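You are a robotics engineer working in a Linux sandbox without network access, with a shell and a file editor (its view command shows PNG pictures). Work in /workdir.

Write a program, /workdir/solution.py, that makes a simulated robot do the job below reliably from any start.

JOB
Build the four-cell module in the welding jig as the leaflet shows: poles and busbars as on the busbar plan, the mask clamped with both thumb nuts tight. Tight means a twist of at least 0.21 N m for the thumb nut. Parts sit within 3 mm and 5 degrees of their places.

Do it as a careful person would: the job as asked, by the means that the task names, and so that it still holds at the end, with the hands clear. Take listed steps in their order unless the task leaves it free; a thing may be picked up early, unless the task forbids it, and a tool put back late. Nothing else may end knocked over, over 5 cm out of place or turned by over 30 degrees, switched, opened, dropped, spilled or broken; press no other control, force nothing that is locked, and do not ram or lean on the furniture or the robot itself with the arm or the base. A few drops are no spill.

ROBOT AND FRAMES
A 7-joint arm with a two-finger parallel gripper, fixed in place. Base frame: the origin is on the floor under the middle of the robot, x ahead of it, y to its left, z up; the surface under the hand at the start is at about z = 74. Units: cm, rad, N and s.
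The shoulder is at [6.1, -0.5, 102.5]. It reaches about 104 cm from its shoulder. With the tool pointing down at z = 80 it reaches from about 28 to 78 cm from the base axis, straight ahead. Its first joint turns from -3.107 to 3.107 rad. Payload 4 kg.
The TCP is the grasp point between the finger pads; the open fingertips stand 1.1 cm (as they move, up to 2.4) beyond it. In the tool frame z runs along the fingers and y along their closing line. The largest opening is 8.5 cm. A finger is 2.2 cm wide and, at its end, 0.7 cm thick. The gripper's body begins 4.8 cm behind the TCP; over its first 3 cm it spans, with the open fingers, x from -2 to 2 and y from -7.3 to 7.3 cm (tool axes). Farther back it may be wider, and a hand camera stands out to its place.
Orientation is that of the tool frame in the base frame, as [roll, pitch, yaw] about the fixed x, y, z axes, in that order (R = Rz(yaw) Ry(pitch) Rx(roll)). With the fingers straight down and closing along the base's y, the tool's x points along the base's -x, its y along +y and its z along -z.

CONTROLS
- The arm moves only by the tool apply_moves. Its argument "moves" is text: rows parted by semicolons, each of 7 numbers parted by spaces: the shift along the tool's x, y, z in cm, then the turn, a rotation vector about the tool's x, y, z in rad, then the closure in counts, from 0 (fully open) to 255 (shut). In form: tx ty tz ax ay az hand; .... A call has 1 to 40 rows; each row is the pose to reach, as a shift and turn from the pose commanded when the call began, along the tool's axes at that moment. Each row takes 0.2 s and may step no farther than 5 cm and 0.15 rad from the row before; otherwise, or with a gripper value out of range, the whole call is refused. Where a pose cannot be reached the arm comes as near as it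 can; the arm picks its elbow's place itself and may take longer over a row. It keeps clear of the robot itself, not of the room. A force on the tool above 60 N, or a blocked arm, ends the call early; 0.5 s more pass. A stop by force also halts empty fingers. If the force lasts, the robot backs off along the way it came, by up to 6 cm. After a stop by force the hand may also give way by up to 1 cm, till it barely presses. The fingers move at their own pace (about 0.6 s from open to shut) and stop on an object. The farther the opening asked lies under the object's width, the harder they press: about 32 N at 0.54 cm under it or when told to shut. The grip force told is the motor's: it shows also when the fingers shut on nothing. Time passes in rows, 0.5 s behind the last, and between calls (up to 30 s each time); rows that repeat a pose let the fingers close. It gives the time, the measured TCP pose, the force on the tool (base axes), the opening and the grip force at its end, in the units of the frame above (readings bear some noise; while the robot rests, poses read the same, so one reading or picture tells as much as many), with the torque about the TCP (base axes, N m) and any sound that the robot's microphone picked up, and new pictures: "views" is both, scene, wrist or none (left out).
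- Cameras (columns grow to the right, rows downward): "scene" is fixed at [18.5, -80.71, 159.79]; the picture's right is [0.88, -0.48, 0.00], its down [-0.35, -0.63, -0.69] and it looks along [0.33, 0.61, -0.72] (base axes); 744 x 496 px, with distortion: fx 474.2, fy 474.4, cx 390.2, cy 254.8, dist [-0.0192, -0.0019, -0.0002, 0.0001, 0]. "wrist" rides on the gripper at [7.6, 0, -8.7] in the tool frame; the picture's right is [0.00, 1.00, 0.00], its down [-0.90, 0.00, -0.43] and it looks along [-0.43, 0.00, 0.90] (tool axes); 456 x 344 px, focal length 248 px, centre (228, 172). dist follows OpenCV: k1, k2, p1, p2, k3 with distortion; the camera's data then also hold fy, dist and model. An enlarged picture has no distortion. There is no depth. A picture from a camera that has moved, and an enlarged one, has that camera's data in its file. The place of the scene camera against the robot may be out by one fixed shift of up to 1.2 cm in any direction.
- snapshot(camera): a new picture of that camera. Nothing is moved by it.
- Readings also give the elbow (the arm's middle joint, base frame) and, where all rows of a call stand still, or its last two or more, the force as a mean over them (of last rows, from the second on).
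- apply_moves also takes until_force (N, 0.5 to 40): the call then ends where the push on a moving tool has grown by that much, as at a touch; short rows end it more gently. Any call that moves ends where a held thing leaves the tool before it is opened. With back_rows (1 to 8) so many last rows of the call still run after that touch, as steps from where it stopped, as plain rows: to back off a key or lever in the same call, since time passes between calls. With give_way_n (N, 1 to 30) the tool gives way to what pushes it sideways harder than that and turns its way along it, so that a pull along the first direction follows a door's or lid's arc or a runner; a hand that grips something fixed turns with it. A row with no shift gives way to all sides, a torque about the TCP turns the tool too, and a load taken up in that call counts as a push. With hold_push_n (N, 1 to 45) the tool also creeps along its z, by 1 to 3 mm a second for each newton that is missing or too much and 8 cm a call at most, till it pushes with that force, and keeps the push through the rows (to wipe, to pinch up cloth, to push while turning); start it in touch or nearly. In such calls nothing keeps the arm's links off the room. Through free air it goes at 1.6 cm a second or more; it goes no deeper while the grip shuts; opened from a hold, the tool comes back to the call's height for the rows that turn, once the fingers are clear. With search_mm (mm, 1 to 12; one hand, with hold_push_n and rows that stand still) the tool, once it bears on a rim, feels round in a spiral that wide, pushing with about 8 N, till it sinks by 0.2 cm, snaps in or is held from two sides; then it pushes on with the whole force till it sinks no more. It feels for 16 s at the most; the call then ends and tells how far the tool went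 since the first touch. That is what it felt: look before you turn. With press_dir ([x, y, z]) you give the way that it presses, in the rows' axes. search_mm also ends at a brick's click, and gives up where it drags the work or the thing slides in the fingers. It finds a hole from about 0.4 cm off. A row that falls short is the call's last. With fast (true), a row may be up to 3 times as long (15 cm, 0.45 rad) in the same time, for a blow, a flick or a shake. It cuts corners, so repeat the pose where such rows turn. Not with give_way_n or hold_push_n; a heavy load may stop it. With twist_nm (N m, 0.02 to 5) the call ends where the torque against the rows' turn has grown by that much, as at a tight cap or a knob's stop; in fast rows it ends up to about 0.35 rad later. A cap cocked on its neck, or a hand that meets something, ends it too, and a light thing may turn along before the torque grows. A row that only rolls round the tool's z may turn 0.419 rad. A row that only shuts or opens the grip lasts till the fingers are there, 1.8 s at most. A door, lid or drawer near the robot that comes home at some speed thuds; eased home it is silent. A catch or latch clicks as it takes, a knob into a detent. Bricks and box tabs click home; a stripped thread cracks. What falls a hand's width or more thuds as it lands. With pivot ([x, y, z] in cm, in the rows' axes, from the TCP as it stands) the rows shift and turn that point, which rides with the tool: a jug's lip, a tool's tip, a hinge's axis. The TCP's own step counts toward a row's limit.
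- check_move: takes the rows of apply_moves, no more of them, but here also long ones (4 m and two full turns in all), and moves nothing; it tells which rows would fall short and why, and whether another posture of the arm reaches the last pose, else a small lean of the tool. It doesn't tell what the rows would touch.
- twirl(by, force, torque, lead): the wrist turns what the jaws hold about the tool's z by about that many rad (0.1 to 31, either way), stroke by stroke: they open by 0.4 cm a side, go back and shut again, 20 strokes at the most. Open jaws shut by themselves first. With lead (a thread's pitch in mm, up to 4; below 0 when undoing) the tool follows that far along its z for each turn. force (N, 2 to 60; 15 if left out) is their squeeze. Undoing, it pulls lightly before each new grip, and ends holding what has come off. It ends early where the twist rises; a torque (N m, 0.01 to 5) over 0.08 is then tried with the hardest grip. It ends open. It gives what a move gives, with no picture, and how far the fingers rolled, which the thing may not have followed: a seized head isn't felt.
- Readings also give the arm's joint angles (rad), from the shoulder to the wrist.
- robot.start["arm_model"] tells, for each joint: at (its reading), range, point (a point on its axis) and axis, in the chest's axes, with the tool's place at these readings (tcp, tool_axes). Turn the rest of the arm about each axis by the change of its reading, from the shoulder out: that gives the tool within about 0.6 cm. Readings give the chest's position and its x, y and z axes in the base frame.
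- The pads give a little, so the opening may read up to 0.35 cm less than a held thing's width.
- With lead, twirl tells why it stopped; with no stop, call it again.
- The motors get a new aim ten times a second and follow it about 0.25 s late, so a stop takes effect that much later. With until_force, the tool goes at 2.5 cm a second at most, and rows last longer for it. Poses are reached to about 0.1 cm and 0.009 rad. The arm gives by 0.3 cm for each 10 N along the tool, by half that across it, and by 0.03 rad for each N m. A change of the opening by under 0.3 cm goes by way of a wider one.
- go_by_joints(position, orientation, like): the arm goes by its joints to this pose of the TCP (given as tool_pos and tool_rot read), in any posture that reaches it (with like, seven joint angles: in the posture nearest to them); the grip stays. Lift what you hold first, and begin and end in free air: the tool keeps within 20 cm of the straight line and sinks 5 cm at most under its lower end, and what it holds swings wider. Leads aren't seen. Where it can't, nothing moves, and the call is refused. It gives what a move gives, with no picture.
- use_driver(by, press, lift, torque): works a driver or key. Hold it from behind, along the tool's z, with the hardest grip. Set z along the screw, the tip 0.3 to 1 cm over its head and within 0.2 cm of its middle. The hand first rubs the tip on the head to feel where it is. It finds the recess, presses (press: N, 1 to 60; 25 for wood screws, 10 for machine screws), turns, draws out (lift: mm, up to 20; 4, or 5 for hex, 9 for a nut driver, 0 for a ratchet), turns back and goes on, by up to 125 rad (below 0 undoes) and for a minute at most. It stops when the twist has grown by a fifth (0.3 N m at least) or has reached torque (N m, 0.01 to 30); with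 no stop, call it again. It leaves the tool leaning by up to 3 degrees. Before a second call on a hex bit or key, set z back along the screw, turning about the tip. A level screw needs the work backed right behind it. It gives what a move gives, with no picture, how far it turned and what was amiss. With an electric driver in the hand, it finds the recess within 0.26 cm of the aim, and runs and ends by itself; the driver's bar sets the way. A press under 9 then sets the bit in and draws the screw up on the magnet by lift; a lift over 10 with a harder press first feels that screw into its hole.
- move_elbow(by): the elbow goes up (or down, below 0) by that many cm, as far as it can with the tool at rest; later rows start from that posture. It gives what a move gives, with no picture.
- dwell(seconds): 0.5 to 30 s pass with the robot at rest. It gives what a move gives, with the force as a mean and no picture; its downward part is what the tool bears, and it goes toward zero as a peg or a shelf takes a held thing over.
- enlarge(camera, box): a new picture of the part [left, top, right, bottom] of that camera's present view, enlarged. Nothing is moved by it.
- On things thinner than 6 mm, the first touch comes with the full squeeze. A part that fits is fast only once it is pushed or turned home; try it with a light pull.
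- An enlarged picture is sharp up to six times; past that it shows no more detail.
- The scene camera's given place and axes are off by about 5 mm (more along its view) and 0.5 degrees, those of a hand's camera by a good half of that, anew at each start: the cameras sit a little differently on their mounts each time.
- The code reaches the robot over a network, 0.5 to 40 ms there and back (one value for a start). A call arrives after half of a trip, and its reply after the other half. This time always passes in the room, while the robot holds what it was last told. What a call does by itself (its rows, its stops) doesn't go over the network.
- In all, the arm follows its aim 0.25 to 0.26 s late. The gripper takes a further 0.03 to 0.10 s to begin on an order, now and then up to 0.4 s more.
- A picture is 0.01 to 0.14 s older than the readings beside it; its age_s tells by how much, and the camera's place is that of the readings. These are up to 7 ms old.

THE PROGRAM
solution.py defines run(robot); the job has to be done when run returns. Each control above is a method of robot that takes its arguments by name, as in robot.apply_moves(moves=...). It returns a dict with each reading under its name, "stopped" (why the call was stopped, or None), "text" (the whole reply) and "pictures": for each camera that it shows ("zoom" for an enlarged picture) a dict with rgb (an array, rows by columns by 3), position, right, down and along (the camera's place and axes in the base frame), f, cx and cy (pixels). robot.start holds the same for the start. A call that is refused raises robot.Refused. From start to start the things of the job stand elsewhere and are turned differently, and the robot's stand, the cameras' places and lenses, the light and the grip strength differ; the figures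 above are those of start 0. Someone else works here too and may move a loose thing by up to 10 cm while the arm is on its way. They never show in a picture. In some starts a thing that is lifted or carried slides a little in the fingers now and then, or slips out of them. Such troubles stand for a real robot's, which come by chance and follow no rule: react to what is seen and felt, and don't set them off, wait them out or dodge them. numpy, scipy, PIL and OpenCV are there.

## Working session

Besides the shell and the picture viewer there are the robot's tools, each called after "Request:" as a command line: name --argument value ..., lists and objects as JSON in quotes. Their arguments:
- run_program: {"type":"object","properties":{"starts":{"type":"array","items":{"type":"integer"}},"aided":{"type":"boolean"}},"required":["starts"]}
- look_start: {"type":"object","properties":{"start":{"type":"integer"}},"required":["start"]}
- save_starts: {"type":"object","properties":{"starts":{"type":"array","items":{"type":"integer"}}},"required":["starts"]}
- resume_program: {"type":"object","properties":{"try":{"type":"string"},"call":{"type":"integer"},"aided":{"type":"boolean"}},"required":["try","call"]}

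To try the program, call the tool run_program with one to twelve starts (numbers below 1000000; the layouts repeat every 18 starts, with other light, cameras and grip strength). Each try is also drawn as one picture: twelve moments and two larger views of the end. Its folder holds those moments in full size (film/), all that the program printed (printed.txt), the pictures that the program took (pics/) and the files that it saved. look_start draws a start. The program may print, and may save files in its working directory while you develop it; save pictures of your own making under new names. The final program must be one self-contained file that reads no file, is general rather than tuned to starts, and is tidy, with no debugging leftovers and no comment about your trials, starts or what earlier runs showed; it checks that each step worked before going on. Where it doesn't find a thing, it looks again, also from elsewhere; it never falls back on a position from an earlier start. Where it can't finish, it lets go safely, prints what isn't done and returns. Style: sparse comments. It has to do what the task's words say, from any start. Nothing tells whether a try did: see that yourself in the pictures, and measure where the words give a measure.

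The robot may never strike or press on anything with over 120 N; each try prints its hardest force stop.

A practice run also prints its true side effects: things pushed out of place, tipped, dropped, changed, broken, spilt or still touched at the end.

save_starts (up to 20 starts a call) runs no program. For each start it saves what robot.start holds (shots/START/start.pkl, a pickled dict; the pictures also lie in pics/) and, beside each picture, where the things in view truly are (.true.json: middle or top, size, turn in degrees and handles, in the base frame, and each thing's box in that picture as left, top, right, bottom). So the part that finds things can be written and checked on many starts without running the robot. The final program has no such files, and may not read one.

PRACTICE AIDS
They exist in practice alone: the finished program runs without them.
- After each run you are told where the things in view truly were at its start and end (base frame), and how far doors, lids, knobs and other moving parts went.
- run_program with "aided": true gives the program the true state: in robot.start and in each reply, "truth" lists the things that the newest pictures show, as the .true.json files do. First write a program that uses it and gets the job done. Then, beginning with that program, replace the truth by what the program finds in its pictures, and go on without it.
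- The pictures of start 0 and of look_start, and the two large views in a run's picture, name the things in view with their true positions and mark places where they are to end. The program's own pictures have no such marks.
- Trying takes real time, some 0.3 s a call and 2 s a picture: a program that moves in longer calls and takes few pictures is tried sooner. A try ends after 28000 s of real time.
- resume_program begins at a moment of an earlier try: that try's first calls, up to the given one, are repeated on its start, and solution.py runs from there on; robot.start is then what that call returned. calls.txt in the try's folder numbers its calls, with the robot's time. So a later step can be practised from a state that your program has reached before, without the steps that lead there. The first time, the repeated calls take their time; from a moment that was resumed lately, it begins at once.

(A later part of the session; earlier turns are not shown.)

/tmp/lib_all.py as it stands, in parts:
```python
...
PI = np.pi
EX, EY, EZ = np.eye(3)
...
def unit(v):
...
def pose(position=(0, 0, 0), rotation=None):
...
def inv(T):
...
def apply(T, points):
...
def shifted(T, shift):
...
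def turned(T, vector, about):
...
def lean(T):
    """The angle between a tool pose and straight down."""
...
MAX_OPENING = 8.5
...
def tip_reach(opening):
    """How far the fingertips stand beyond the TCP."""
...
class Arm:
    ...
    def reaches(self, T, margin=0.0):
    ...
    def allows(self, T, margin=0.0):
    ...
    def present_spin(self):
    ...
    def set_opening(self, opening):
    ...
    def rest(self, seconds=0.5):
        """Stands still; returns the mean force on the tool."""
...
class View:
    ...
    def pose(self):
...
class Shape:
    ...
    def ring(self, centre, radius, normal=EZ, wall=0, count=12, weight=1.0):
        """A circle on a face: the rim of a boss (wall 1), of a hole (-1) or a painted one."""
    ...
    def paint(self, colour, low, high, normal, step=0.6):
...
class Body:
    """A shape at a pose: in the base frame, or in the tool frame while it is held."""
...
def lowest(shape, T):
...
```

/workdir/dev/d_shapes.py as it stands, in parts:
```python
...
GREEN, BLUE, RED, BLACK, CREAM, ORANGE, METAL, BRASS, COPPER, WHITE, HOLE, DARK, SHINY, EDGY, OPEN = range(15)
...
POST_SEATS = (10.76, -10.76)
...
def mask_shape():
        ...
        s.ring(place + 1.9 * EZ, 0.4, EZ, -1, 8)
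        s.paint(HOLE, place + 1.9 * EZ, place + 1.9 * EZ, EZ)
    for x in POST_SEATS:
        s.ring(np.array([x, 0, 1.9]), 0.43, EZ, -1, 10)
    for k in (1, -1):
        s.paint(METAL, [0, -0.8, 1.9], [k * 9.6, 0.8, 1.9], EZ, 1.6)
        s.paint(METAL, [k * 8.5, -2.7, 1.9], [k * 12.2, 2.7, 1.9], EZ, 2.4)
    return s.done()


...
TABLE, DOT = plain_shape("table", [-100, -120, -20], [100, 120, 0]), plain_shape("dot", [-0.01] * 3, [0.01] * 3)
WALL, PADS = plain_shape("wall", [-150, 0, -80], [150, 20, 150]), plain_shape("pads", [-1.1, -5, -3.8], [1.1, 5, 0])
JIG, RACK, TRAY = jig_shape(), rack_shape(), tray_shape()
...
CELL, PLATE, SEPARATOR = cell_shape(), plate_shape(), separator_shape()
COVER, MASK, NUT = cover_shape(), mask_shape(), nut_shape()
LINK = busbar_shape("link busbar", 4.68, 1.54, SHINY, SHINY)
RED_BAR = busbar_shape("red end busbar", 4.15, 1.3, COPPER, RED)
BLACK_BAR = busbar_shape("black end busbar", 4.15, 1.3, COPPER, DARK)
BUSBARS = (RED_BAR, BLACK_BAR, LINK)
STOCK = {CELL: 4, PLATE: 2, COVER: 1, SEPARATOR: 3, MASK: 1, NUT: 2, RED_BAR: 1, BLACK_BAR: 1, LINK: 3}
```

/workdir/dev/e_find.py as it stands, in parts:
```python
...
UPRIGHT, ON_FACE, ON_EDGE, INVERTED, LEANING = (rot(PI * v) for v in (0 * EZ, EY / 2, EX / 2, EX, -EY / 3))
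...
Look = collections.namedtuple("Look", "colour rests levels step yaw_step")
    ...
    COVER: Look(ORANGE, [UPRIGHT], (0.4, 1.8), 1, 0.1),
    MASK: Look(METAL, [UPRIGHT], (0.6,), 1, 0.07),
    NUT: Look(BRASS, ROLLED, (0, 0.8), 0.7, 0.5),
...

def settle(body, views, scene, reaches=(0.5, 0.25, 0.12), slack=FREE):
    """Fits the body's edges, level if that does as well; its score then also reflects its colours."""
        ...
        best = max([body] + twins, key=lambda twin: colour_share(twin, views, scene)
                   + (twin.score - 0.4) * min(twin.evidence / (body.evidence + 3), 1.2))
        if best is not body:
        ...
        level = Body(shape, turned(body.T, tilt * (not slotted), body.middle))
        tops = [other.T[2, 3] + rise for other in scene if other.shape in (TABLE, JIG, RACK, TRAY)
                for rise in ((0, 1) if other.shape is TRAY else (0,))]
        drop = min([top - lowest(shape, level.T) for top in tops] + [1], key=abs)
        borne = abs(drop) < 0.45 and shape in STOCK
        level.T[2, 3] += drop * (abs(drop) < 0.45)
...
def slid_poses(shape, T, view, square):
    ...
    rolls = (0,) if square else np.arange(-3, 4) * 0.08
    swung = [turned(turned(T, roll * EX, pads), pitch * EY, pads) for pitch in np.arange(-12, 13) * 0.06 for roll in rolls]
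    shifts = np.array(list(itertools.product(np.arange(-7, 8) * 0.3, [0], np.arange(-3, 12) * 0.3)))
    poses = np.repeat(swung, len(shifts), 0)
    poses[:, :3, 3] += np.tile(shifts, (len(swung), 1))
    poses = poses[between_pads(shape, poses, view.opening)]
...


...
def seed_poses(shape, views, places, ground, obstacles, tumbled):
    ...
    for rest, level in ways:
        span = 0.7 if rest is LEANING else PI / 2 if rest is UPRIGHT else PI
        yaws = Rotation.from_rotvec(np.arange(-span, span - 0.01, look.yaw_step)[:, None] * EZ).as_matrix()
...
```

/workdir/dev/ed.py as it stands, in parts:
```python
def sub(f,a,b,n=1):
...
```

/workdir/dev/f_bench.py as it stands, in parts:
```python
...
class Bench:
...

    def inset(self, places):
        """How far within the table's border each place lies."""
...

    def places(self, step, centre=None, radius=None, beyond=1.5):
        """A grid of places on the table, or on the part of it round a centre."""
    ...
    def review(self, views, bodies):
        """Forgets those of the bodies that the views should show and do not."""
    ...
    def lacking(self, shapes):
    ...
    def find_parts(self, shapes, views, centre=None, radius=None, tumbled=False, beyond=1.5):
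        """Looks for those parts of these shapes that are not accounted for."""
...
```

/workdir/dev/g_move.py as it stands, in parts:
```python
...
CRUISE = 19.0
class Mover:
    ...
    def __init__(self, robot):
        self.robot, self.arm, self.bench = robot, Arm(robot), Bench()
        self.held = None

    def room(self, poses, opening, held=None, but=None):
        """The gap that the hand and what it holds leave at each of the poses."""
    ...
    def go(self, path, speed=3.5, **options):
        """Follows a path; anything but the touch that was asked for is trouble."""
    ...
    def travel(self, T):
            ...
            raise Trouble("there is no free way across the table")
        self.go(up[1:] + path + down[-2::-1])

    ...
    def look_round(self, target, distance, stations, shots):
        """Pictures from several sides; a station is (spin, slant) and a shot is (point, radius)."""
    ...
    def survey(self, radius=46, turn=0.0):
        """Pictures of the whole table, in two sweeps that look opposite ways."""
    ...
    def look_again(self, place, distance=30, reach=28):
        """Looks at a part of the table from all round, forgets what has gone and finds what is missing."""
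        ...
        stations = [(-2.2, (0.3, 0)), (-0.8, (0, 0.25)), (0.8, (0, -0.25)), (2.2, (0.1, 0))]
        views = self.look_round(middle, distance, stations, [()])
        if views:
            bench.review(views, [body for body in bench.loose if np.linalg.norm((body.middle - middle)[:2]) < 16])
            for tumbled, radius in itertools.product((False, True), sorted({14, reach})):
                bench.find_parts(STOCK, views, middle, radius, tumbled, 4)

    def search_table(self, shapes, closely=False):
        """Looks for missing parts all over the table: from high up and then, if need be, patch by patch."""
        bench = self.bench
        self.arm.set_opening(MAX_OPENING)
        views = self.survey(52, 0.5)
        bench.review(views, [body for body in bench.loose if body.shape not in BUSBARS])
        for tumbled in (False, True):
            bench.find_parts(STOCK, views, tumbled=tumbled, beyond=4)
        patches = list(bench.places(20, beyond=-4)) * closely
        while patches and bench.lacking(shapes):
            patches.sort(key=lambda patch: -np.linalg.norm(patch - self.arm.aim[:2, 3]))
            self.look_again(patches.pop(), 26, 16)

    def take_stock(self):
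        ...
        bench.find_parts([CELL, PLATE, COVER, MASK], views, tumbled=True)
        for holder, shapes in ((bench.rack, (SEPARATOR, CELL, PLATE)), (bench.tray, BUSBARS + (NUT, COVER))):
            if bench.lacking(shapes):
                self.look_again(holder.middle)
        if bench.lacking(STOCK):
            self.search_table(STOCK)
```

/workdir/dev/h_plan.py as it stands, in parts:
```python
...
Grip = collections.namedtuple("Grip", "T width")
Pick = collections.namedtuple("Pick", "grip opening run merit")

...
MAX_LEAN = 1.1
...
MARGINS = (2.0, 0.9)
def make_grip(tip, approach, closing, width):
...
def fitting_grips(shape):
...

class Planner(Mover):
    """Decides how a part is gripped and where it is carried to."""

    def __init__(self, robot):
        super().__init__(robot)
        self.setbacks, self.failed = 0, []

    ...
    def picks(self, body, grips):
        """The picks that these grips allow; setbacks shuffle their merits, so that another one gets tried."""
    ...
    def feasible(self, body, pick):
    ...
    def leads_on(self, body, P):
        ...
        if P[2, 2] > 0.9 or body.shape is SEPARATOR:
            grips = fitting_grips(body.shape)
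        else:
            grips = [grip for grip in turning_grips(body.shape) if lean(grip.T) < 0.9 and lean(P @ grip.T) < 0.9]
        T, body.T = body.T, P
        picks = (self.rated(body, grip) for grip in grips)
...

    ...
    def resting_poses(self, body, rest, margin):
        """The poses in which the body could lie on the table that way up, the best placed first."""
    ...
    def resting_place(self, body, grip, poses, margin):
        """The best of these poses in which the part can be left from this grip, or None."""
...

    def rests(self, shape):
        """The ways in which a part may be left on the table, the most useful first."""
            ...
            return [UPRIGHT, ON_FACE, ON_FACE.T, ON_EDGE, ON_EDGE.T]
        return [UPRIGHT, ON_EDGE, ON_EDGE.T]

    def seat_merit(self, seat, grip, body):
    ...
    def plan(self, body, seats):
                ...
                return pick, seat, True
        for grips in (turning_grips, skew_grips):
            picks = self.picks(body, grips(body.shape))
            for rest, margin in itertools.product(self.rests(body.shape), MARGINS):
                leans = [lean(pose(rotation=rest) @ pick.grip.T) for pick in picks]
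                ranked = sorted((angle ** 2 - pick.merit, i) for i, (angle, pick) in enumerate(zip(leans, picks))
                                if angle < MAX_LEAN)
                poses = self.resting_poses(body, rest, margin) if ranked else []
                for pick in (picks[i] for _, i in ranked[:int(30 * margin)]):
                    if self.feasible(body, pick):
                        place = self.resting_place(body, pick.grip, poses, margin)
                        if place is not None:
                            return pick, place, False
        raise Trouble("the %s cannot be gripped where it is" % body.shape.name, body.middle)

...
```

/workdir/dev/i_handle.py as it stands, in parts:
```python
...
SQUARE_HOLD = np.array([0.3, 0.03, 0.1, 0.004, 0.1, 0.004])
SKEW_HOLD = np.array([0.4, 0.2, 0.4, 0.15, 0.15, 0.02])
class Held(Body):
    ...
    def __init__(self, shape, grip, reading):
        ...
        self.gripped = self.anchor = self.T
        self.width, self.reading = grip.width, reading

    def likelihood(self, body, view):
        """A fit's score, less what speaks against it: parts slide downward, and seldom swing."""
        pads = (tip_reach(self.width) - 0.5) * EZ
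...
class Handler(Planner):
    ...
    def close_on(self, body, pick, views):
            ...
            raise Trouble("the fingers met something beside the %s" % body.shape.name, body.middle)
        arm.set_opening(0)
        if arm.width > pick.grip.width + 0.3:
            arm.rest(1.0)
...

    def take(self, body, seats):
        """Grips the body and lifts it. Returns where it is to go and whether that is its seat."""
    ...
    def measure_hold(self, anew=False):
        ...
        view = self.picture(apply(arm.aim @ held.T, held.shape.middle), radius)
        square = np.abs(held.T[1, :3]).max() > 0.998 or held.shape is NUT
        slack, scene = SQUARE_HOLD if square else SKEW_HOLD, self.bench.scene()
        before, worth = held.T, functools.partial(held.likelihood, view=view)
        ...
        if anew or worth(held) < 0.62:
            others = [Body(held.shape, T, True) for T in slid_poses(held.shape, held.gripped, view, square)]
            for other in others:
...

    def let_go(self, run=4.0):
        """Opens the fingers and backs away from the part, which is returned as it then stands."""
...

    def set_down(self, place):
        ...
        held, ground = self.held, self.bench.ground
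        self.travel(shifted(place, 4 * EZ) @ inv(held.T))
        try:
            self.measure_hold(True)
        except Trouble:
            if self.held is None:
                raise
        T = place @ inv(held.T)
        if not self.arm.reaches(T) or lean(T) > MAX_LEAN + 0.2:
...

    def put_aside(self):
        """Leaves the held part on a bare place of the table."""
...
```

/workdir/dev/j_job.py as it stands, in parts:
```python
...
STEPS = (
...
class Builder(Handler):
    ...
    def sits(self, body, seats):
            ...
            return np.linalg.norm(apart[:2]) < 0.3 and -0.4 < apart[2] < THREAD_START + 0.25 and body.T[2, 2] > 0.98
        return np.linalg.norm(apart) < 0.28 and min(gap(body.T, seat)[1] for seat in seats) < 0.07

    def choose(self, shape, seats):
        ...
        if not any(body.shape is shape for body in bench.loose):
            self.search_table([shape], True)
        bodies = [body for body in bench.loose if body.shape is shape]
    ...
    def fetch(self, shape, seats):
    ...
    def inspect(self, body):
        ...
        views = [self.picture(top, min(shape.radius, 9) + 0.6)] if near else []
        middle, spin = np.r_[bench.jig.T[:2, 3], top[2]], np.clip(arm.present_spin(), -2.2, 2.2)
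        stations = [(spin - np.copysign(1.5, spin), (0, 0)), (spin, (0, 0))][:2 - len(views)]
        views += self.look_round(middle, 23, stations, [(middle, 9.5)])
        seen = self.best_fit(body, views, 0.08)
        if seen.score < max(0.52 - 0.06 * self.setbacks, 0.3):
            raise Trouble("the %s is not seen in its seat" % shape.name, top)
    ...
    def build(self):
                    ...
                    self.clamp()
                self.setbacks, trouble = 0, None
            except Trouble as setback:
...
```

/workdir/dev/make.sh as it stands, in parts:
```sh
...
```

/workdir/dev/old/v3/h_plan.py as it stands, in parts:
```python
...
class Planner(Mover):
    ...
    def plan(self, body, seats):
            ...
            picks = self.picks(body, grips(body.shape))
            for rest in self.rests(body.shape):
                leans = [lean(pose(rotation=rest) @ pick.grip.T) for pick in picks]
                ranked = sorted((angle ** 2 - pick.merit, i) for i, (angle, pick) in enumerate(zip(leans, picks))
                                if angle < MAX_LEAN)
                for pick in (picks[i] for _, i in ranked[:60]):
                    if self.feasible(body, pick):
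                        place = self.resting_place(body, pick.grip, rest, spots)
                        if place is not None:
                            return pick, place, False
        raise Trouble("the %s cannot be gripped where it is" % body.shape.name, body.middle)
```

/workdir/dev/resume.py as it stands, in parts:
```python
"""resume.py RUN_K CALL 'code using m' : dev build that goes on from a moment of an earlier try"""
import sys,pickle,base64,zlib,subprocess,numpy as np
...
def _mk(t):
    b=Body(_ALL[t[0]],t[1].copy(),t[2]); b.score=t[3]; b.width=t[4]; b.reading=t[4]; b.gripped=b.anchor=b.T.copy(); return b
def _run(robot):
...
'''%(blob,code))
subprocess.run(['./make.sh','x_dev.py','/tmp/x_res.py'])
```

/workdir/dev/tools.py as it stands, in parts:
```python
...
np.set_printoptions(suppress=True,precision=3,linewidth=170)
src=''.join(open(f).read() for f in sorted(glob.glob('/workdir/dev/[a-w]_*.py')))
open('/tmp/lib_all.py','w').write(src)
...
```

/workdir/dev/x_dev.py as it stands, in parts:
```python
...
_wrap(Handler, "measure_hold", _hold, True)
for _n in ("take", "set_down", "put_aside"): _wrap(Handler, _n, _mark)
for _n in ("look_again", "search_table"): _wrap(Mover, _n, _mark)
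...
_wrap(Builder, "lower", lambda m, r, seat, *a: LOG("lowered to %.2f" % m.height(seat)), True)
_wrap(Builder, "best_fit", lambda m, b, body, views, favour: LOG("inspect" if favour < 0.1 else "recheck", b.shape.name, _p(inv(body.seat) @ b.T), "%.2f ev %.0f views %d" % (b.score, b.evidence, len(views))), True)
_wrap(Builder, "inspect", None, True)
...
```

View /tmp/a.png

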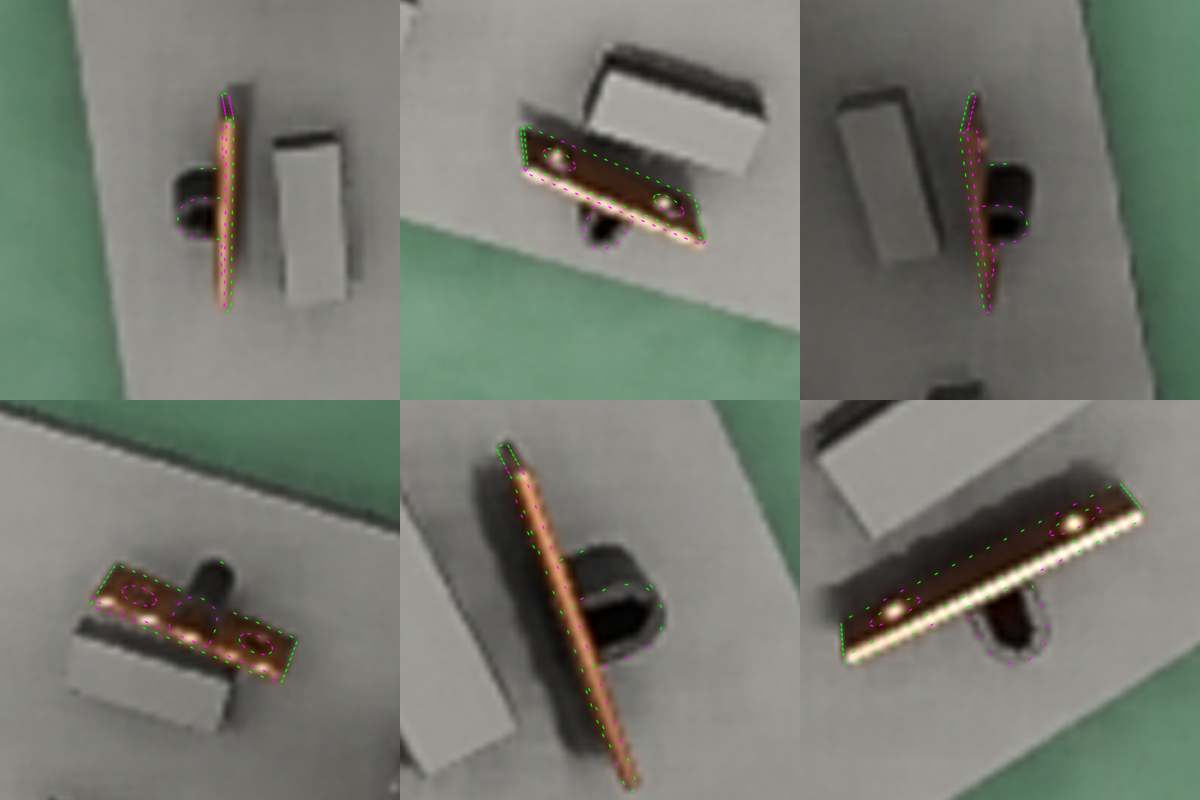

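```bash
cd /workdir/dev; export OMP_NUM_THREADS=1; cat > /tmp/e3.py <<'E'
import sys; sys.path.insert(0,'/workdir/dev')
from ed import sub
# mask underside
sub('d_shapes.py','''        s.paint(HOLE, place + 1.9 * EZ, place + 1.9 * EZ, EZ)
    for x in POST_SEATS:
        s.ring(np.array([x, 0, 1.9]), 0.43, EZ, -1, 10)
    for k in (1, -1):
        s.paint(METAL, [0, -0.8, 1.9], [k * 9.6, 0.8, 1.9], EZ, 1.6)
        s.paint(METAL, [k * 8.5, -2.7, 1.9], [k * 12.2, 2.7, 1.9], EZ, 2.4)
''','''        s.paint(HOLE, place + 1.9 * EZ, place + 1.9 * EZ, EZ)
        s.ring(place, 0.55, -EZ, 0, 8)
        s.paint(COPPER, place + 0.2 * EZ, place + 1.2 * EZ, -EZ, 0.5)
    for k, (z, normal) in itertools.product((1, -1), ((1.9, EZ), (1.3, -EZ))):
        s.ring(np.array([k * POST_SEATS[0], 0, z]), 0.43, normal, -1, 10)
        s.paint(METAL, [0, -0.8, z], [k * 9.6, 0.8, z], normal, 1.6)
        s.paint(METAL, [k * 8.5, -2.7, z], [k * 12.2, 2.7, z], normal, 2.4)
''')
sub('d_shapes.py','''BUSBARS = (RED_BAR, BLACK_BAR, LINK)
''','''BUSBARS = (RED_BAR, BLACK_BAR, LINK)
SMALL = BUSBARS + (NUT,)
''')
sub('e_find.py','MASK: Look(METAL, [UPRIGHT], (0.6,), 1, 0.07)','MASK: Look(METAL, [UPRIGHT, INVERTED], (0.6,), 1, 0.07)')
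sub('e_find.py','PI / 2 if rest is UPRIGHT else PI','PI / 2 if abs(rest[2, 2]) > 0.99 else PI')
sub('e_find.py','''                   + (twin.score - 0.4) * min(twin.evidence / (body.evidence + 3), 1.2))''','''                   + (twin.score - 0.4) * min(twin.evidence / (body.evidence + 3), 1.2) + 0.02 * (twin is body))''')
sub('e_find.py','''        tops = [other.T[2, 3] + rise for other in scene if other.shape in (TABLE, JIG, RACK, TRAY)
                for rise in ((0, 1) if other.shape is TRAY else (0,))]
        drop = min([top - lowest(shape, level.T) for top in tops] + [1], key=abs)
''','''        drop = min([top - lowest(shape, level.T) for top in supports(body.middle, scene)] + [1], key=abs)
''')
sub('e_find.py','''def settle(body''','''def supports(point, scene):
    """The heights that a part could rest at below this point."""
    tops, bare = [], True
    for base in (body for body in scene if body.shape in (JIG, RACK, TRAY)):
        inset = np.min((base.shape.blocks[0, 3:6] - np.abs(apply(inv(base.T), point) - base.shape.blocks[0, :3]))[:2])
        tops += [base.T[2, 3] + rise for rise in ((0, 1) if base.shape is TRAY else (0,)) if inset > -1]
        bare &= inset < 1
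    return tops + [body.T[2, 3] for body in scene if body.shape is TABLE and bare]


def settle(body''')
# looking again
sub('g_move.py','''        views = self.look_round(middle, distance, stations, [()])
        if views:
            bench.review(views, [body for body in bench.loose if np.linalg.norm((body.middle - middle)[:2]) < 16])
            for tumbled, radius in itertools.product((False, True), sorted({14, reach})):
                bench.find_parts(STOCK, views, middle, radius, tumbled, 4)
''','''        views = self.look_round(middle, distance, stations, [(), (middle, 10)])
        if not views:
            return
        whole, close = views[::2], views[1::2]
        for body in [body for body in bench.loose if np.linalg.norm((body.middle - middle)[:2]) < 16]:
            bench.review(close if body.shape in SMALL else whole, [body])
        for tumbled in (False, True):
            bench.find_parts([shape for shape in STOCK if shape not in SMALL], whole, middle, 14, tumbled, 4)
            bench.find_parts(SMALL, close, middle, 14, tumbled, 4)
            if reach > 14:
                bench.find_parts(STOCK, whole, middle, reach, tumbled, 4)
''')
sub('g_move.py','''    def search_table(self, shapes, closely=False):
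        """Looks for missing parts all over the table: from high up and then, if need be, patch by patch."""
        bench = self.bench
        self.arm.set_opening(MAX_OPENING)
        views = self.survey(52, 0.5)
        bench.review(views, [body for body in bench.loose if body.shape not in BUSBARS])
        for tumbled in (False, True):
            bench.find_parts(STOCK, views, tumbled=tumbled, beyond=4)
        patches = list(bench.places(20, beyond=-4)) * closely
        while patches and bench.lacking(shapes):
            patches.sort(key=lambda patch: -np.linalg.norm(patch - self.arm.aim[:2, 3]))
            self.look_again(patches.pop(), 26, 16)
''','''    def search_table(self):
        """Looks for missing parts all over the table, from high up."""
        bench = self.bench
        self.arm.set_opening(MAX_OPENING)
        views = self.survey(52, 0.5)
        bench.review(views, [body for body in bench.loose if body.shape not in SMALL])
        for tumbled in (False, True):
            bench.find_parts(STOCK, views, tumbled=tumbled, beyond=4)

    def hunt(self, shape):
        """Looks for a lost part where it was last seen, where it is kept, from high up, and patch by patch."""
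        bench = self.bench
        if not self.leads:
            seen = [doubt.middle for doubt in bench.doubts if doubt.shape is shape]
            patches = [patch for step in (20, 17) for patch in bench.places(step, beyond=-4)]
            self.leads = iter(seen[:-3:-1] + [bench.holder(shape).middle, None] + patches)
        for place in self.leads:
            if place is None:
                self.search_table()
            else:
                self.look_again(place, 26, 14)
            if any(body.shape is shape for body in bench.loose):
                return
''')
sub('g_move.py','''        self.held = None

    def room''','''        self.held = self.leads = None
        self.setbacks = 0

    def room''')
sub('g_move.py','''        for holder, shapes in ((bench.rack, (SEPARATOR, CELL, PLATE)), (bench.tray, BUSBARS + (NUT, COVER))):
            if bench.lacking(shapes):
                self.look_again(holder.middle)
        if bench.lacking(STOCK):
            self.search_table(STOCK)''','''        for holder in (bench.rack, bench.tray):
            if holder in map(bench.holder, bench.lacking(STOCK)):
                self.look_again(holder.middle)
        if bench.lacking(STOCK):
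            self.search_table()''')
sub('f_bench.py','''    def inset(self, places):''','''    def holder(self, shape):
        return self.rack if shape in (SEPARATOR, CELL, PLATE) else self.tray

    def inset(self, places):''')
sub('h_plan.py','self.setbacks, self.failed = 0, []','self.failed = []')
sub('j_job.py','self.search_table([shape], True)','self.hunt(shape)')
sub('j_job.py','self.search_table(STOCK)','self.search_table()')
sub('j_job.py','self.setbacks, trouble = 0, None','self.setbacks, self.leads, trouble = 0, None, None')
# inspection
sub('j_job.py','''        return np.linalg.norm(apart) < 0.28 and min''','''        leeway = [0.28, 0.28, 0.45 if body.shape in BUSBARS else 0.28]
        return np.linalg.norm(apart / leeway) < 1 and min''')
sub('j_job.py','''        middle, spin = np.r_[bench.jig.T[:2, 3], top[2]], np.clip(arm.present_spin(), -2.2, 2.2)
        stations = [(spin - np.copysign(1.5, spin), (0, 0)), (spin, (0, 0))][:2 - len(views)]
        views += self.look_round(middle, 23, stations, [(middle, 9.5)])
        seen = self.best_fit(body, views, 0.08)
''','''        middle, spin = np.r_[bench.jig.T[:2, 3], top[2]], np.clip(arm.present_spin(), -2.2, 2.2)
        stations = [(spin - np.copysign(2.2, spin), (0, 0)), (spin, (0, 0))][:2 - len(views)]
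        views += self.look_round((middle + top) / 2, 23, stations, [(middle, 9.5)])
        seen = self.best_fit(body, views, 0.1)
''')
sub('x_dev.py','favour < 0.1 ','favour < 0.13 ')
# planning
sub('h_plan.py','''            for rest, margin in itertools.product(self.rests(body.shape), MARGINS):
                leans = [lean(pose(rotation=rest) @ pick.grip.T) for pick in picks]
                ranked = sorted((angle ** 2 - pick.merit, i) for i, (angle, pick) in enumerate(zip(leans, picks))
                                if angle < MAX_LEAN)
                poses = self.resting_poses(body, rest, margin) if ranked else []
                for pick in (picks[i] for _, i in ranked[:int(30 * margin)]):
                    if self.feasible(body, pick):
                        place = self.resting_place(body, pick.grip, poses, margin)
                        if place is not None:
                            return pick, place, False
''','''            for rest in self.rests(body.shape):
                leans = [lean(pose(rotation=rest) @ pick.grip.T) for pick in picks]
                ranked = sorted((angle ** 2 - pick.merit, i) for i, (angle, pick) in enumerate(zip(leans, picks))
                                if angle < MAX_LEAN)
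                options = [(cost - 0.25 * margin, i, margin) for margin in MARGINS for cost, i in ranked[:int(30 * margin)]]
                poses = functools.cache(functools.partial(self.resting_poses, body, rest))
                for _, i, margin in sorted(options):
                    if self.feasible(body, picks[i]):
                        place = self.resting_place(body, picks[i].grip, poses(margin), margin)
                        if place is not None:
                            return picks[i], place, False
''')
sub('h_plan.py','''        for grips in (turning_grips, skew_grips):
''','''        if body.shape is MASK and body.T[2, 2] < -0.99 and lowest(MASK, body.T) < self.bench.ground + 0.4:
            for margin, pick in itertools.product(MARGINS, self.picks(body, END_GRIPS)):
                place = self.place_to_lay(body, pick, margin)
                if place is not None:
                    return pick._replace(squeeze=0.25), place, False
        for grips in (turning_grips, skew_grips):
''')
sub('h_plan.py','''    def rests(self, shape):''','''    def place_to_lay(self, body, pick, margin):
        """Where the mask, hanging by one end from this grip, can be laid over to lie the right way up; or None."""
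        if not self.feasible(body, pick) or not self.arm.reaches(shifted(body.T @ pick.grip.T, HANG * EZ)):
            return None
        grip = swung(pick.grip, SWING)
        poses = self.resting_poses(body, UPRIGHT, margin)
        tools = [pose(apply(P, -0.5 * grip.T[0, 3] * EX), (P @ grip.T)[:3, :3]) for P in poses]
        fine = [all(self.arm.allows(shifted(T, height * EZ), 1) for height in (HANG - 5, HANG + CRUISE)) for T in tools]
        return self.resting_place(body, grip, poses[np.array(fine, bool)], margin)

    def rests(self, shape):''')
sub('h_plan.py','''        return [UPRIGHT, ON_EDGE, ON_EDGE.T]
''','''        return [UPRIGHT, INVERTED] if shape is MASK else [UPRIGHT, ON_EDGE, ON_EDGE.T]
''')
sub('h_plan.py','''            grips = fitting_grips(body.shape)
        else:''','''            grips = fitting_grips(body.shape)
        elif body.shape is MASK:
            grips = [grip for grip in END_GRIPS if self.arm.reaches(shifted(P @ grip.T, HANG * EZ), 1)]
        else:''')
sub('h_plan.py','''"grip opening run merit")''','''"grip opening run merit squeeze", defaults=[MAX_OPENING])''')
sub('h_plan.py','''class Planner(Mover):''','''# A mask that lies upside down is lifted by one end till it hangs, and then swings between the pads by so much.
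END_GRIPS = [make_grip(np.array([x, 0, 1.82]), EZ, side, 5.4) for x in (9, -9) for side in (EY, -EY)]
HANG, SWING = 24.0, 2.3


def swung(grip, angle):
    """What an end grip becomes when the mask's far end swings away from the hand."""
    pivot = apply(grip.T, (tip_reach(grip.width) - 0.4) * EZ)
    return Grip(turned(grip.T, angle * unit(np.cross(pivot[0] * EX, grip.T[:3, 2])), pivot), grip.width)


class Planner(Mover):''')
sub('e_find.py','''    swung = [turned(turned(T, roll * EX, pads), pitch * EY, pads) for pitch in np.arange(-12, 13) * 0.06 for roll in rolls]''','''    tilted = [turned(turned(T, roll * EX, pads), pitch * EY, pads) for pitch in np.arange(-12, 13) * 0.06 for roll in rolls]''')
sub('e_find.py','np.repeat(swung, len','np.repeat(tilted, len'); sub('e_find.py','(len(swung), 1)','(len(tilted), 1)')
sub('i_handle.py','''        arm.set_opening(0)
''','''        arm.set_opening(pick.grip.width - pick.squeeze)
''')
sub('i_handle.py','''        self.travel(shifted(place, 4 * EZ) @ inv(held.T))
        try:
            self.measure_hold(True)
        except Trouble:
            if self.held is None:
                raise
''','''        if lean(place @ inv(held.T)) > 2:
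            return self.lay_over(place)
        self.travel(shifted(place, 4 * EZ) @ inv(held.T))
        self.glance()
''')
sub('i_handle.py','''    def let_go(self''','''    def glance(self):
        """Measures the hold anew if the part can be seen."""
        try:
            self.measure_hold(True)
        except Trouble:
            if self.held is None:
                raise

    def let_go(self''')
sub('i_handle.py','''    def put_aside(self):''','''    def lay_over(self, place):
        """Lets the loosely held mask hang, stands it on its far end and lays it over to the other side."""
        held, arm, ground = self.held, self.arm, self.bench.ground
        grip = Grip(inv(held.T), held.width)
        end, T = np.array([np.copysign(MASK.high[0], -grip.T[0, 3]), 0, 1.6]), place @ swung(grip, SWING).T
        self.go([shifted(arm.aim, (HANG - 2.6) * EZ)], 0.8)
        held.T = held.gripped = held.anchor = inv(swung(grip, 1.0).T)
        self.glance()
        T = shifted(T, (apply(place, end) - apply(T @ held.T, end)) * [1, 1, 0] + (HANG + 2) * EZ)
        self.travel(T)
        held.gripped = held.T
        self.glance()
        T = shifted(T, np.r_[apply(place, end)[:2], ground] - apply(T @ held.T, end))
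        if self.go([shifted(T, 1.5 * EZ)], 0.5, until_force=3):
            self.go([shifted(T, -1.5 * EZ)], 0.15, until_force=3)
        pads, foot = apply(arm.aim, (tip_reach(held.width) - 0.8) * EZ), apply(arm.aim @ held.T, end)
        length, height = np.linalg.norm(pads - foot), pads[2] - ground - 0.2
        away = -np.sign(end[0]) * place[:3, 0]
        slopes = np.linspace(np.arcsin(min(height / length, 1)), 0.18, 12)
        arc = length * (np.cos(slopes)[:, None] * away + np.sin(slopes)[:, None] * EZ)
        self.go([shifted(arm.aim, point - arc[0]) for point in arc[1:]], 0.5)
        self.go([shifted(arm.aim, -3 * EZ)], 0.15, until_force=5)
        self.let_go(5)
        self.bench.loose.append(Body(MASK, place))

    def put_aside(self):''')
sub('g_move.py','''        self.go(up[1:] + path + down[-2::-1])''','''        self.go(up[1:] + path + down[-2::-1], 3.5 if self.held is None or self.held.firm else 1.5)''')
sub('i_handle.py','''        self.width, self.reading = grip.width, reading
''','''        self.width, self.reading = grip.width, reading
        self.square = np.abs(self.T[1, :3]).max() > 0.998 or shape is NUT
        self.firm = self.square and np.linalg.norm(self.middle) < 6
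''')
sub('i_handle.py','''        square = np.abs(held.T[1, :3]).max() > 0.998 or held.shape is NUT
        slack, scene = SQUARE_HOLD if square else SKEW_HOLD''','''        slack, scene = SQUARE_HOLD if held.square else SKEW_HOLD''')
sub('i_handle.py','view, square)]','view, held.square)]')
sub('resume.py','b.gripped=b.anchor=b.T.copy();','b.gripped=b.anchor=b.T.copy(); b.square=b.firm=True;')
sub('x_dev.py','("take", "set_down", "put_aside")','("take", "set_down", "put_aside", "lay_over")')
E
python /tmp/e3.py; cat > /tmp/x_flip.py <<'E'

def _run(robot):
    global END_GRIPS, UPRIGHT
    m=Builder(robot); B=m.bench; m.take_stock()
    seats=m.seats(*STEPS[15]); body=[b for b in B.loose if b.shape is MASK][0]
    plan=m.plan
    def first(body, seats):
        global UPRIGHT
        keep=UPRIGHT; UPRIGHT=INVERTED; m.leads_on=lambda *a: True
        try:
            G=[make_grip(np.array([x, 0, 1.38]), -EZ, side, 5.4) for x in (9, -9) for side in (EY, -EY)]
            for margin, pick in itertools.product(MARGINS, m.picks(body, G)):
                place = m.place_to_lay(body, pick, margin)
                if place is not None:
                    LOG("first", _p(place)); return pick._replace(squeeze=0.25), place, False
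        finally:
            UPRIGHT=keep; del m.leads_on
    m.set_down(m.take(body, [])[0]); body=B.loose[-1]
    m.plan=first
    m.set_down(m.take(body,seats)[0]); del m.plan
    c=B.loose[-1].middle
    m.look_round(c,24,[(-1.5,(0.3,0)),(0,(0,0.4)),(1.5,(0,-0.3))],[(c,12),(c,4)])
    B.loose.pop(); m.look_again(c)
    m.fetch(MASK,seats); m.measure_hold(True); m.withdraw()
E
./make.sh x_dev.py /tmp/x_flip.py; cat > /tmp/q6.py <<'E'
import sys,time; sys.path.insert(0,'/workdir/dev')
from tools import *
class R: pass
for k in map(int,sys.argv[1:]):
    r=R(); r.start=pickle.load(open(f'/workdir/shots/{k}/start.pkl','rb'))
    m=Builder(r); B=m.bench=world(k); B.fixtures.append(Body(WALL,pose([0,B.border[:,1].max()+2.5,B.ground])))
    b=[b for b in B.loose if b.shape is MASK][0]
    for full in (1,0):
        if not full: B.loose[:]=[x for x in B.loose if x.shape in (MASK,NUT)]
        t=time.time()
        try:
            b.T=m.plan(b,[])[1]@pose(1.9*EZ,INVERTED); line=P_(b.T)
            for i in range(4):
                p,g,f=m.plan(b,m.seats(*STEPS[15])); line+=' | %s sq %.1f %s'%(f,p.squeeze,P_(g))
                if f: break
                b.T=g
            print(k,full,line,'%.0f'%(time.time()-t))
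        except Trouble as e: print(k,full,'FAIL',e); b.T=b.T@pose(1.9*EZ,INVERTED)
E
python /tmp/q6.py 0 1 4 | sed 's/  */ /g' & python /tmp/q6.py 7 13 16 | sed 's/  */ /g'; wait
```

```text
2507 ../solution.py
0 1 FAIL the mask cannot be gripped where it is
0 0 [43.1 -0.1 75.9] r[127.3 127.3 0. ] | False sq 8.5 [56.5 45.5 75.9] r[180. 0. 0.] | False sq 0.2 [50.7 45.5 74. ] r[0. 0. 0.] | True sq 8.5 [61.06 -6.05 86.74] r[-0. -0. 89.9] 1
1 1 FAIL the mask cannot be gripped where it is
1 0 FAIL the mask cannot be gripped where it is
4 1 [32.1 23.1 75.9] r[ 127.3 -127.3 -0. ] | False sq 8.5 [32.1 26.9 75.9] r[ 127.3 -127.3 -0. ] | False sq 8.5 [32.1 28.8 75.9] r[ 127.3 -127.3 -0. ] | False sq 8.5 [32.1 28.8 75.9] r[ 127.3 -127.3 -0. ] | False sq 8.5 [32.1 28.8 75.9] r[ 127.3 -127.3 -0. ] 3
4 0 [ 63.5 -16.5 75.9] r[ 127.3 -127.3 -0. ] | False sq 0.2 [ 63.5 -16.5 74. ] r[ 0. 0. 90.] | True sq 8.5 [ 50.93 -15.93 86.76] r[ 0.1 0. 90. ] 0
7 1 [ 70.4 -14.4 75.9] r[127.3 127.3 0. ] | False sq 0.2 [70.4 -8.7 74. ] r[ -0. -0. -112.5] | True sq 8.5 [56.11 -6.02 86.78] r[-0. -0. 90.] 2
7 0 [69.5 -6.5 75.9] r[127.3 127.3 0. ] | False sq 0.2 [42.5 -6.5 74. ] r[ -0. -0. -90.] | True sq 8.5 [56.11 -6.02 86.78] r[ 0. -0. -90.] 2
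13 1 [ 69.4 -20.6 75.9] r[100. 149.7 0. ] | False sq 8.5 [46.6 36.4 75.9] r[ 35.1 -176.5 -0. ] | False sq 8.5 [46.6 36.4 75.9] r[ 35.1 -176.5 -0. ] | False sq 8.5 [46.6 36.4 75.9] r[ 35.1 -176.5 -0. ] | False sq 8.5 [46.6 36.4 75.9] r[ 35.1 -176.5 -0. ] 3
13 0 [37.1 -5.4 75.9] r[ 127.3 -127.3 -0. ] | False sq 8.5 [71.5 -7.5 75.9] r[127.3 127.3 0. ] | False sq 0.2 [ 39. -11.1 74. ] r[ 0. 0. 90.] | True sq 8.5 [ 55.98 -15.97 86.78] r[ -0. 0. -90.] 1
16 1 FAIL the mask cannot be gripped where it is
16 0 [44. -3.7 74. ] r[ -0. 0. -90.] | True sq 8.5 [61.06 -0.96 86.77] r[ 0. -0. -90.] 1
```

```bash
cd /workdir/dev; export OMP_NUM_THREADS=1; sed -i 's/for full in (1,0)/for full in (0,)/' /tmp/q6.py; python /tmp/q6.py 0 1 2 3 4 5 6 7 8 | sed 's/  */ /g; s/ r\[[^]]*\]//g' & python /tmp/q6.py 9 10 11 12 13 14 15 16 17 | sed 's/  */ /g; s/ r\[[^]]*\]//g'; wait
```

```text
0 0 [56.5 45.5 75.9] | False sq 0.2 [50.7 45.5 74. ] | True sq 8.5 [61.06 -6.05 86.74] 2
1 0 [ 46.5 -11.5 75.9] | False sq 0.2 [ 46.5 -14.5 74. ] | True sq 8.5 [ 61.03 -10.95 86.76] 1
2 0 [61.5 14.5 75.9] | False sq 0.2 [61.5 14.5 74. ] | True sq 8.5 [45.98 -6.03 86.77] 1
3 0 [ 68.5 -19.5 75.9] | False sq 0.2 [ 42.8 -11.1 74. ] | True sq 8.5 [ 56.04 -15.91 86.75] 2
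4 0 [ 63.5 -19.5 75.9] | False sq 0.2 [ 63.5 -16.5 74. ] | True sq 8.5 [ 50.93 -15.93 86.76] 2
5 0 [ 68.5 -11.5 75.9] | False sq 0.2 [ 68.5 -11.5 74. ] | True sq 8.5 [ 56.03 -11.07 86.74] 1
6 0 [ 71.5 -15.5 75.9] | False sq 0.2 [41.5 -6.5 74. ] | True sq 8.5 [55.97 -6.08 86.77] 2
7 0 [69.5 -6.5 75.9] | False sq 0.2 [42.5 -6.5 74. ] | True sq 8.5 [56.11 -6.02 86.78] 1
8 0 [46.5 -1.5 75.9] | False sq 0.2 [46.5 -1.5 74. ] | True sq 8.5 [60.98 -1. 86.76] 1
9 0 [68.5 -6.5 75.9] | False sq 0.2 [41.5 -6.5 74. ] | True sq 8.5 [55.96 -6.07 86.76] 1
10 0 [47.5 -2.5 75.9] | False sq 0.2 [47.5 -2.5 74. ] | True sq 8.5 [60.9 -5.9 86.74] 1
11 0 [46.5 -6.5 75.9] | False sq 0.2 [46.5 -6.5 74. ] | True sq 8.5 [60.9 -5.94 86.77] 1
12 0 [64.5 -1.5 75.9] | False sq 0.2 [64.5 -1.5 74. ] | True sq 8.5 [50.98 -0.99 86.75] 2
13 0 [ 71.5 -10.5 75.9] | False sq 0.2 [ 39. -11.1 74. ] | True sq 8.5 [ 55.98 -15.97 86.78] 1
14 0 [ 41.5 -52.5 75.9] | False sq 0.2 [ 41.5 -52.5 74. ] | True sq 8.5 [45.94 -1.07 86.74] 1
15 0 [ 71.5 -14.5 75.9] | False sq 0.2 [71.3 -9.9 74. ] | True sq 8.5 [ 56. -11.01 86.77] 1
16 0 [46.5 -1.5 75.9] | False sq 0.2 [46.5 -1.5 74. ] | True sq 8.5 [61.06 -0.96 86.77] 2
17 0 [ 58.5 -16.5 75.9] | False sq 0.2 [ 58.5 -16.5 74. ] | True sq 8.5 [ 45.99 -16.03 86.75] 1
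```

```bash
cd /workdir/dev; export OMP_NUM_THREADS=1; cat > /tmp/x_flip.py <<'E'

def _run(robot):
    m=Builder(robot); B=m.bench; m.take_stock()
    seats=m.seats(*STEPS[15]); body=[b for b in B.loose if b.shape is MASK][0]
    W=pose(3.2*EZ,INVERTED)
    def first(body, seats):
        T=body.T; body.T=T@W
        try:
            for margin, pick in itertools.product(MARGINS, m.picks(body, END_GRIPS)):
                place = m.place_to_lay(body, pick, margin)
                if place is not None:
                    LOG("first", _p(place)); return pick._replace(squeeze=0.25,grip=Grip(W@pick.grip.T,5.4)), shifted(place@W,-0.8*EZ), False
        finally:
            body.T=T
    m.set_down(m.take(body, [])[0]); body=B.loose[-1]
    m.plan=first
    m.set_down(m.take(body,seats)[0]); del m.plan
    c=B.loose[-1].middle
    m.look_round(c,24,[(-1.5,(0.3,0)),(0,(0,0.4)),(1.5,(0,-0.3))],[(c,12),(c,4)])
    B.loose.pop(); m.look_again(c)
    m.fetch(MASK,seats); m.measure_hold(True); m.withdraw()
E
./make.sh x_dev.py /tmp/x_flip.py
```

```text
2504 ../solution.py
```

Request:
run_program --starts '[7,9]'

```text
start 7: the program ran to its end; ended at 358 s after 190 calls; force stops 0; side effects: none; picture: runs/023_start7/film.png
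truly, at the start (base frame, cm): flat cell middle [37.9, 21.8, 80.0], turned -175.0 degrees; flat cell middle [45.1, -2.6, 80.0], turned 177.0 degrees; flat cell middle [39.8, -3.3, 80.0], turned 176.0 degrees; flat cell middle [38.0, 41.4, 80.0], turned 39.0 degrees; end plate middle [72.0, 9.2, 80.0], turned -48.0 degrees; end plate middle [62.2, 44.7, 80.0], turned -126.0 degrees; separator middle [59.5, 22.7, 79.7], turned -90.0 degrees; separator middle [59.5, 18.9, 79.7], turned -90.0 degrees; separator middle [59.5, 15.1, 79.7], turned -90.0 degrees; insulating cover middle [54.5, -36.5, 76.0], turned -90.0 degrees; link busbar middle [48.5, -29.0, 76.4], turned -90.0 degrees; link busbar middle [48.5, -36.5, 76.4], turned -90.0 degrees; link busbar middle [48.5, -44.0, 76.4], turned -90.0 degrees; red end busbar middle [43.5, -29.0, 76.4], turned -90.0 degrees; black end busbar middle [43.5, -36.5, 76.4], turned -90.0 degrees; welding mask middle [63.8, -29.4, 75.7], turned 102.0 degrees
truly, at the end (base frame, cm): flat cell middle [37.9, 21.8, 80.0], turned -175.0 degrees; flat cell middle [45.1, -2.6, 80.0], turned 177.0 degrees; flat cell middle [39.8, -3.3, 80.0], turned 176.0 degrees; flat cell middle [38.0, 41.4, 80.0], turned 39.0 degrees; end plate middle [72.0, 9.2, 80.0], turned -48.0 degrees; separator middle [59.5, 22.7, 79.7], turned -90.0 degrees; separator middle [59.5, 18.9, 79.7], turned -90.0 degrees; separator middle [59.5, 15.1, 79.7], turned -90.0 degrees; insulating cover middle [54.5, -36.5, 76.0], turned -90.0 degrees; link busbar middle [48.5, -29.0, 76.4], turned -90.0 degrees; link busbar middle [48.5, -36.5, 76.4], turned -90.0 degrees; link busbar middle [48.5, -44.0, 76.4], turned -90.0 degrees; red end busbar middle [43.5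, -29.0, 76.4], turned -90.0 degrees; black end busbar middle [43.5, -36.5, 76.4], turned -90.0 degrees; welding mask middle [67.1, -17.0, 75.4], turned 67.0 degrees; thumb nut middle [48.8, -50.1, 75.2], turned -122.0 degrees
, pick)
  File "solution.py", line 1875, in look_from_afar
    self.expect(body, views)
    ~~~~~~~~~~~^^^^^^^^^^^^^
  File "solution.py", line 1860, in expect
    raise Trouble("the %s is no longer where it was" % body.shape.name, body.middle)
<run_path>.Trouble: the mask is no longer where it was

start 9: the program ran to its end; ended at 146 s after 74 calls; force stops 0; side effects: none; picture: runs/023_start9/film.png
truly, at the start (base frame, cm): flat cell middle [43.9, 0.7, 80.0], turned 81.0 degrees; flat cell middle [39.7, 35.3, 80.0], turned -163.0 degrees; flat cell middle [37.9, -17.4, 80.0], turned -166.0 degrees; flat cell middle [55.5, 40.4, 80.0], turned -31.0 degrees; end plate middle [37.4, 6.8, 80.0], turned 124.0 degrees; end plate middle [67.3, 3.5, 80.0], turned -123.0 degrees; separator middle [59.5, 22.7, 79.7], turned -90.0 degrees; separator middle [59.5, 18.9, 79.7], turned -90.0 degrees; separator middle [59.5, 15.1, 79.7], turned -90.0 degrees; insulating cover middle [54.5, -36.5, 76.0], turned -90.0 degrees; link busbar middle [48.5, -29.0, 76.4], turned -90.0 degrees; link busbar middle [48.5, -36.5, 76.4], turned -90.0 degrees; link busbar middle [48.5, -44.0, 76.4], turned -90.0 degrees; red end busbar middle [43.5, -29.0, 76.4], turned -90.0 degrees; black end busbar middle [43.5, -36.5, 76.4], turned -90.0 degrees; welding mask middle [68.8, -25.1, 75.4], turned -109.0 degrees
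truly, at the end (base frame, cm): flat cell middle [43.9, 0.7, 80.0], turned 81.0 degrees; flat cell middle [39.7, 35.3, 80.0], turned -163.0 degrees; flat cell middle [37.9, -17.4, 80.0], turned -166.0 degrees; flat cell middle [55.5, 40.4, 80.0], turned -31.0 degrees; end plate middle [37.4, 6.8, 80.0], turned 124.0 degrees; end plate middle [67.3, 3.5, 80.0], turned -123.0 degrees; separator middle [59.5, 22.7, 79.7], turned -90.0 degrees; separator middle [59.5, 18.9, 79.7], turned -90.0 degrees; separator middle [59.5, 15.1, 79.7], turned -90.0 degrees; insulating cover middle [54.5, -36.5, 76.0], turned -90.0 degrees; link busbar middle [48.5, -29.0, 76.4], turned -90.0 degrees; link busbar middle [48.5, -36.5, 76.4], turned -90.0 degrees; link busbar middle [48.5, -44.0, 76.4], turned -90.0 degrees; red end busbar middle [43.5, -29.0, 76.4], turned -90.0 degrees; black end busbar middle [43.5, -36.5, 76.4], turned -90.0 degrees; welding mask middle [69.5, -16.4, 74.9], turned -67.0 degrees
.take(body,seats)[0]); del m.plan
               ~~~~~~^^^^^^^^^^^^
  File "solution.py", line 2414, in new
    r = old(self, *a, **k)
  File "solution.py", line 1910, in take
    pick = self.plan(body, seats)[0]
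           ~~~~~~~~~~~~~~~~~~~~~~^^^
TypeError: 'NoneType' object is not subscriptable
```

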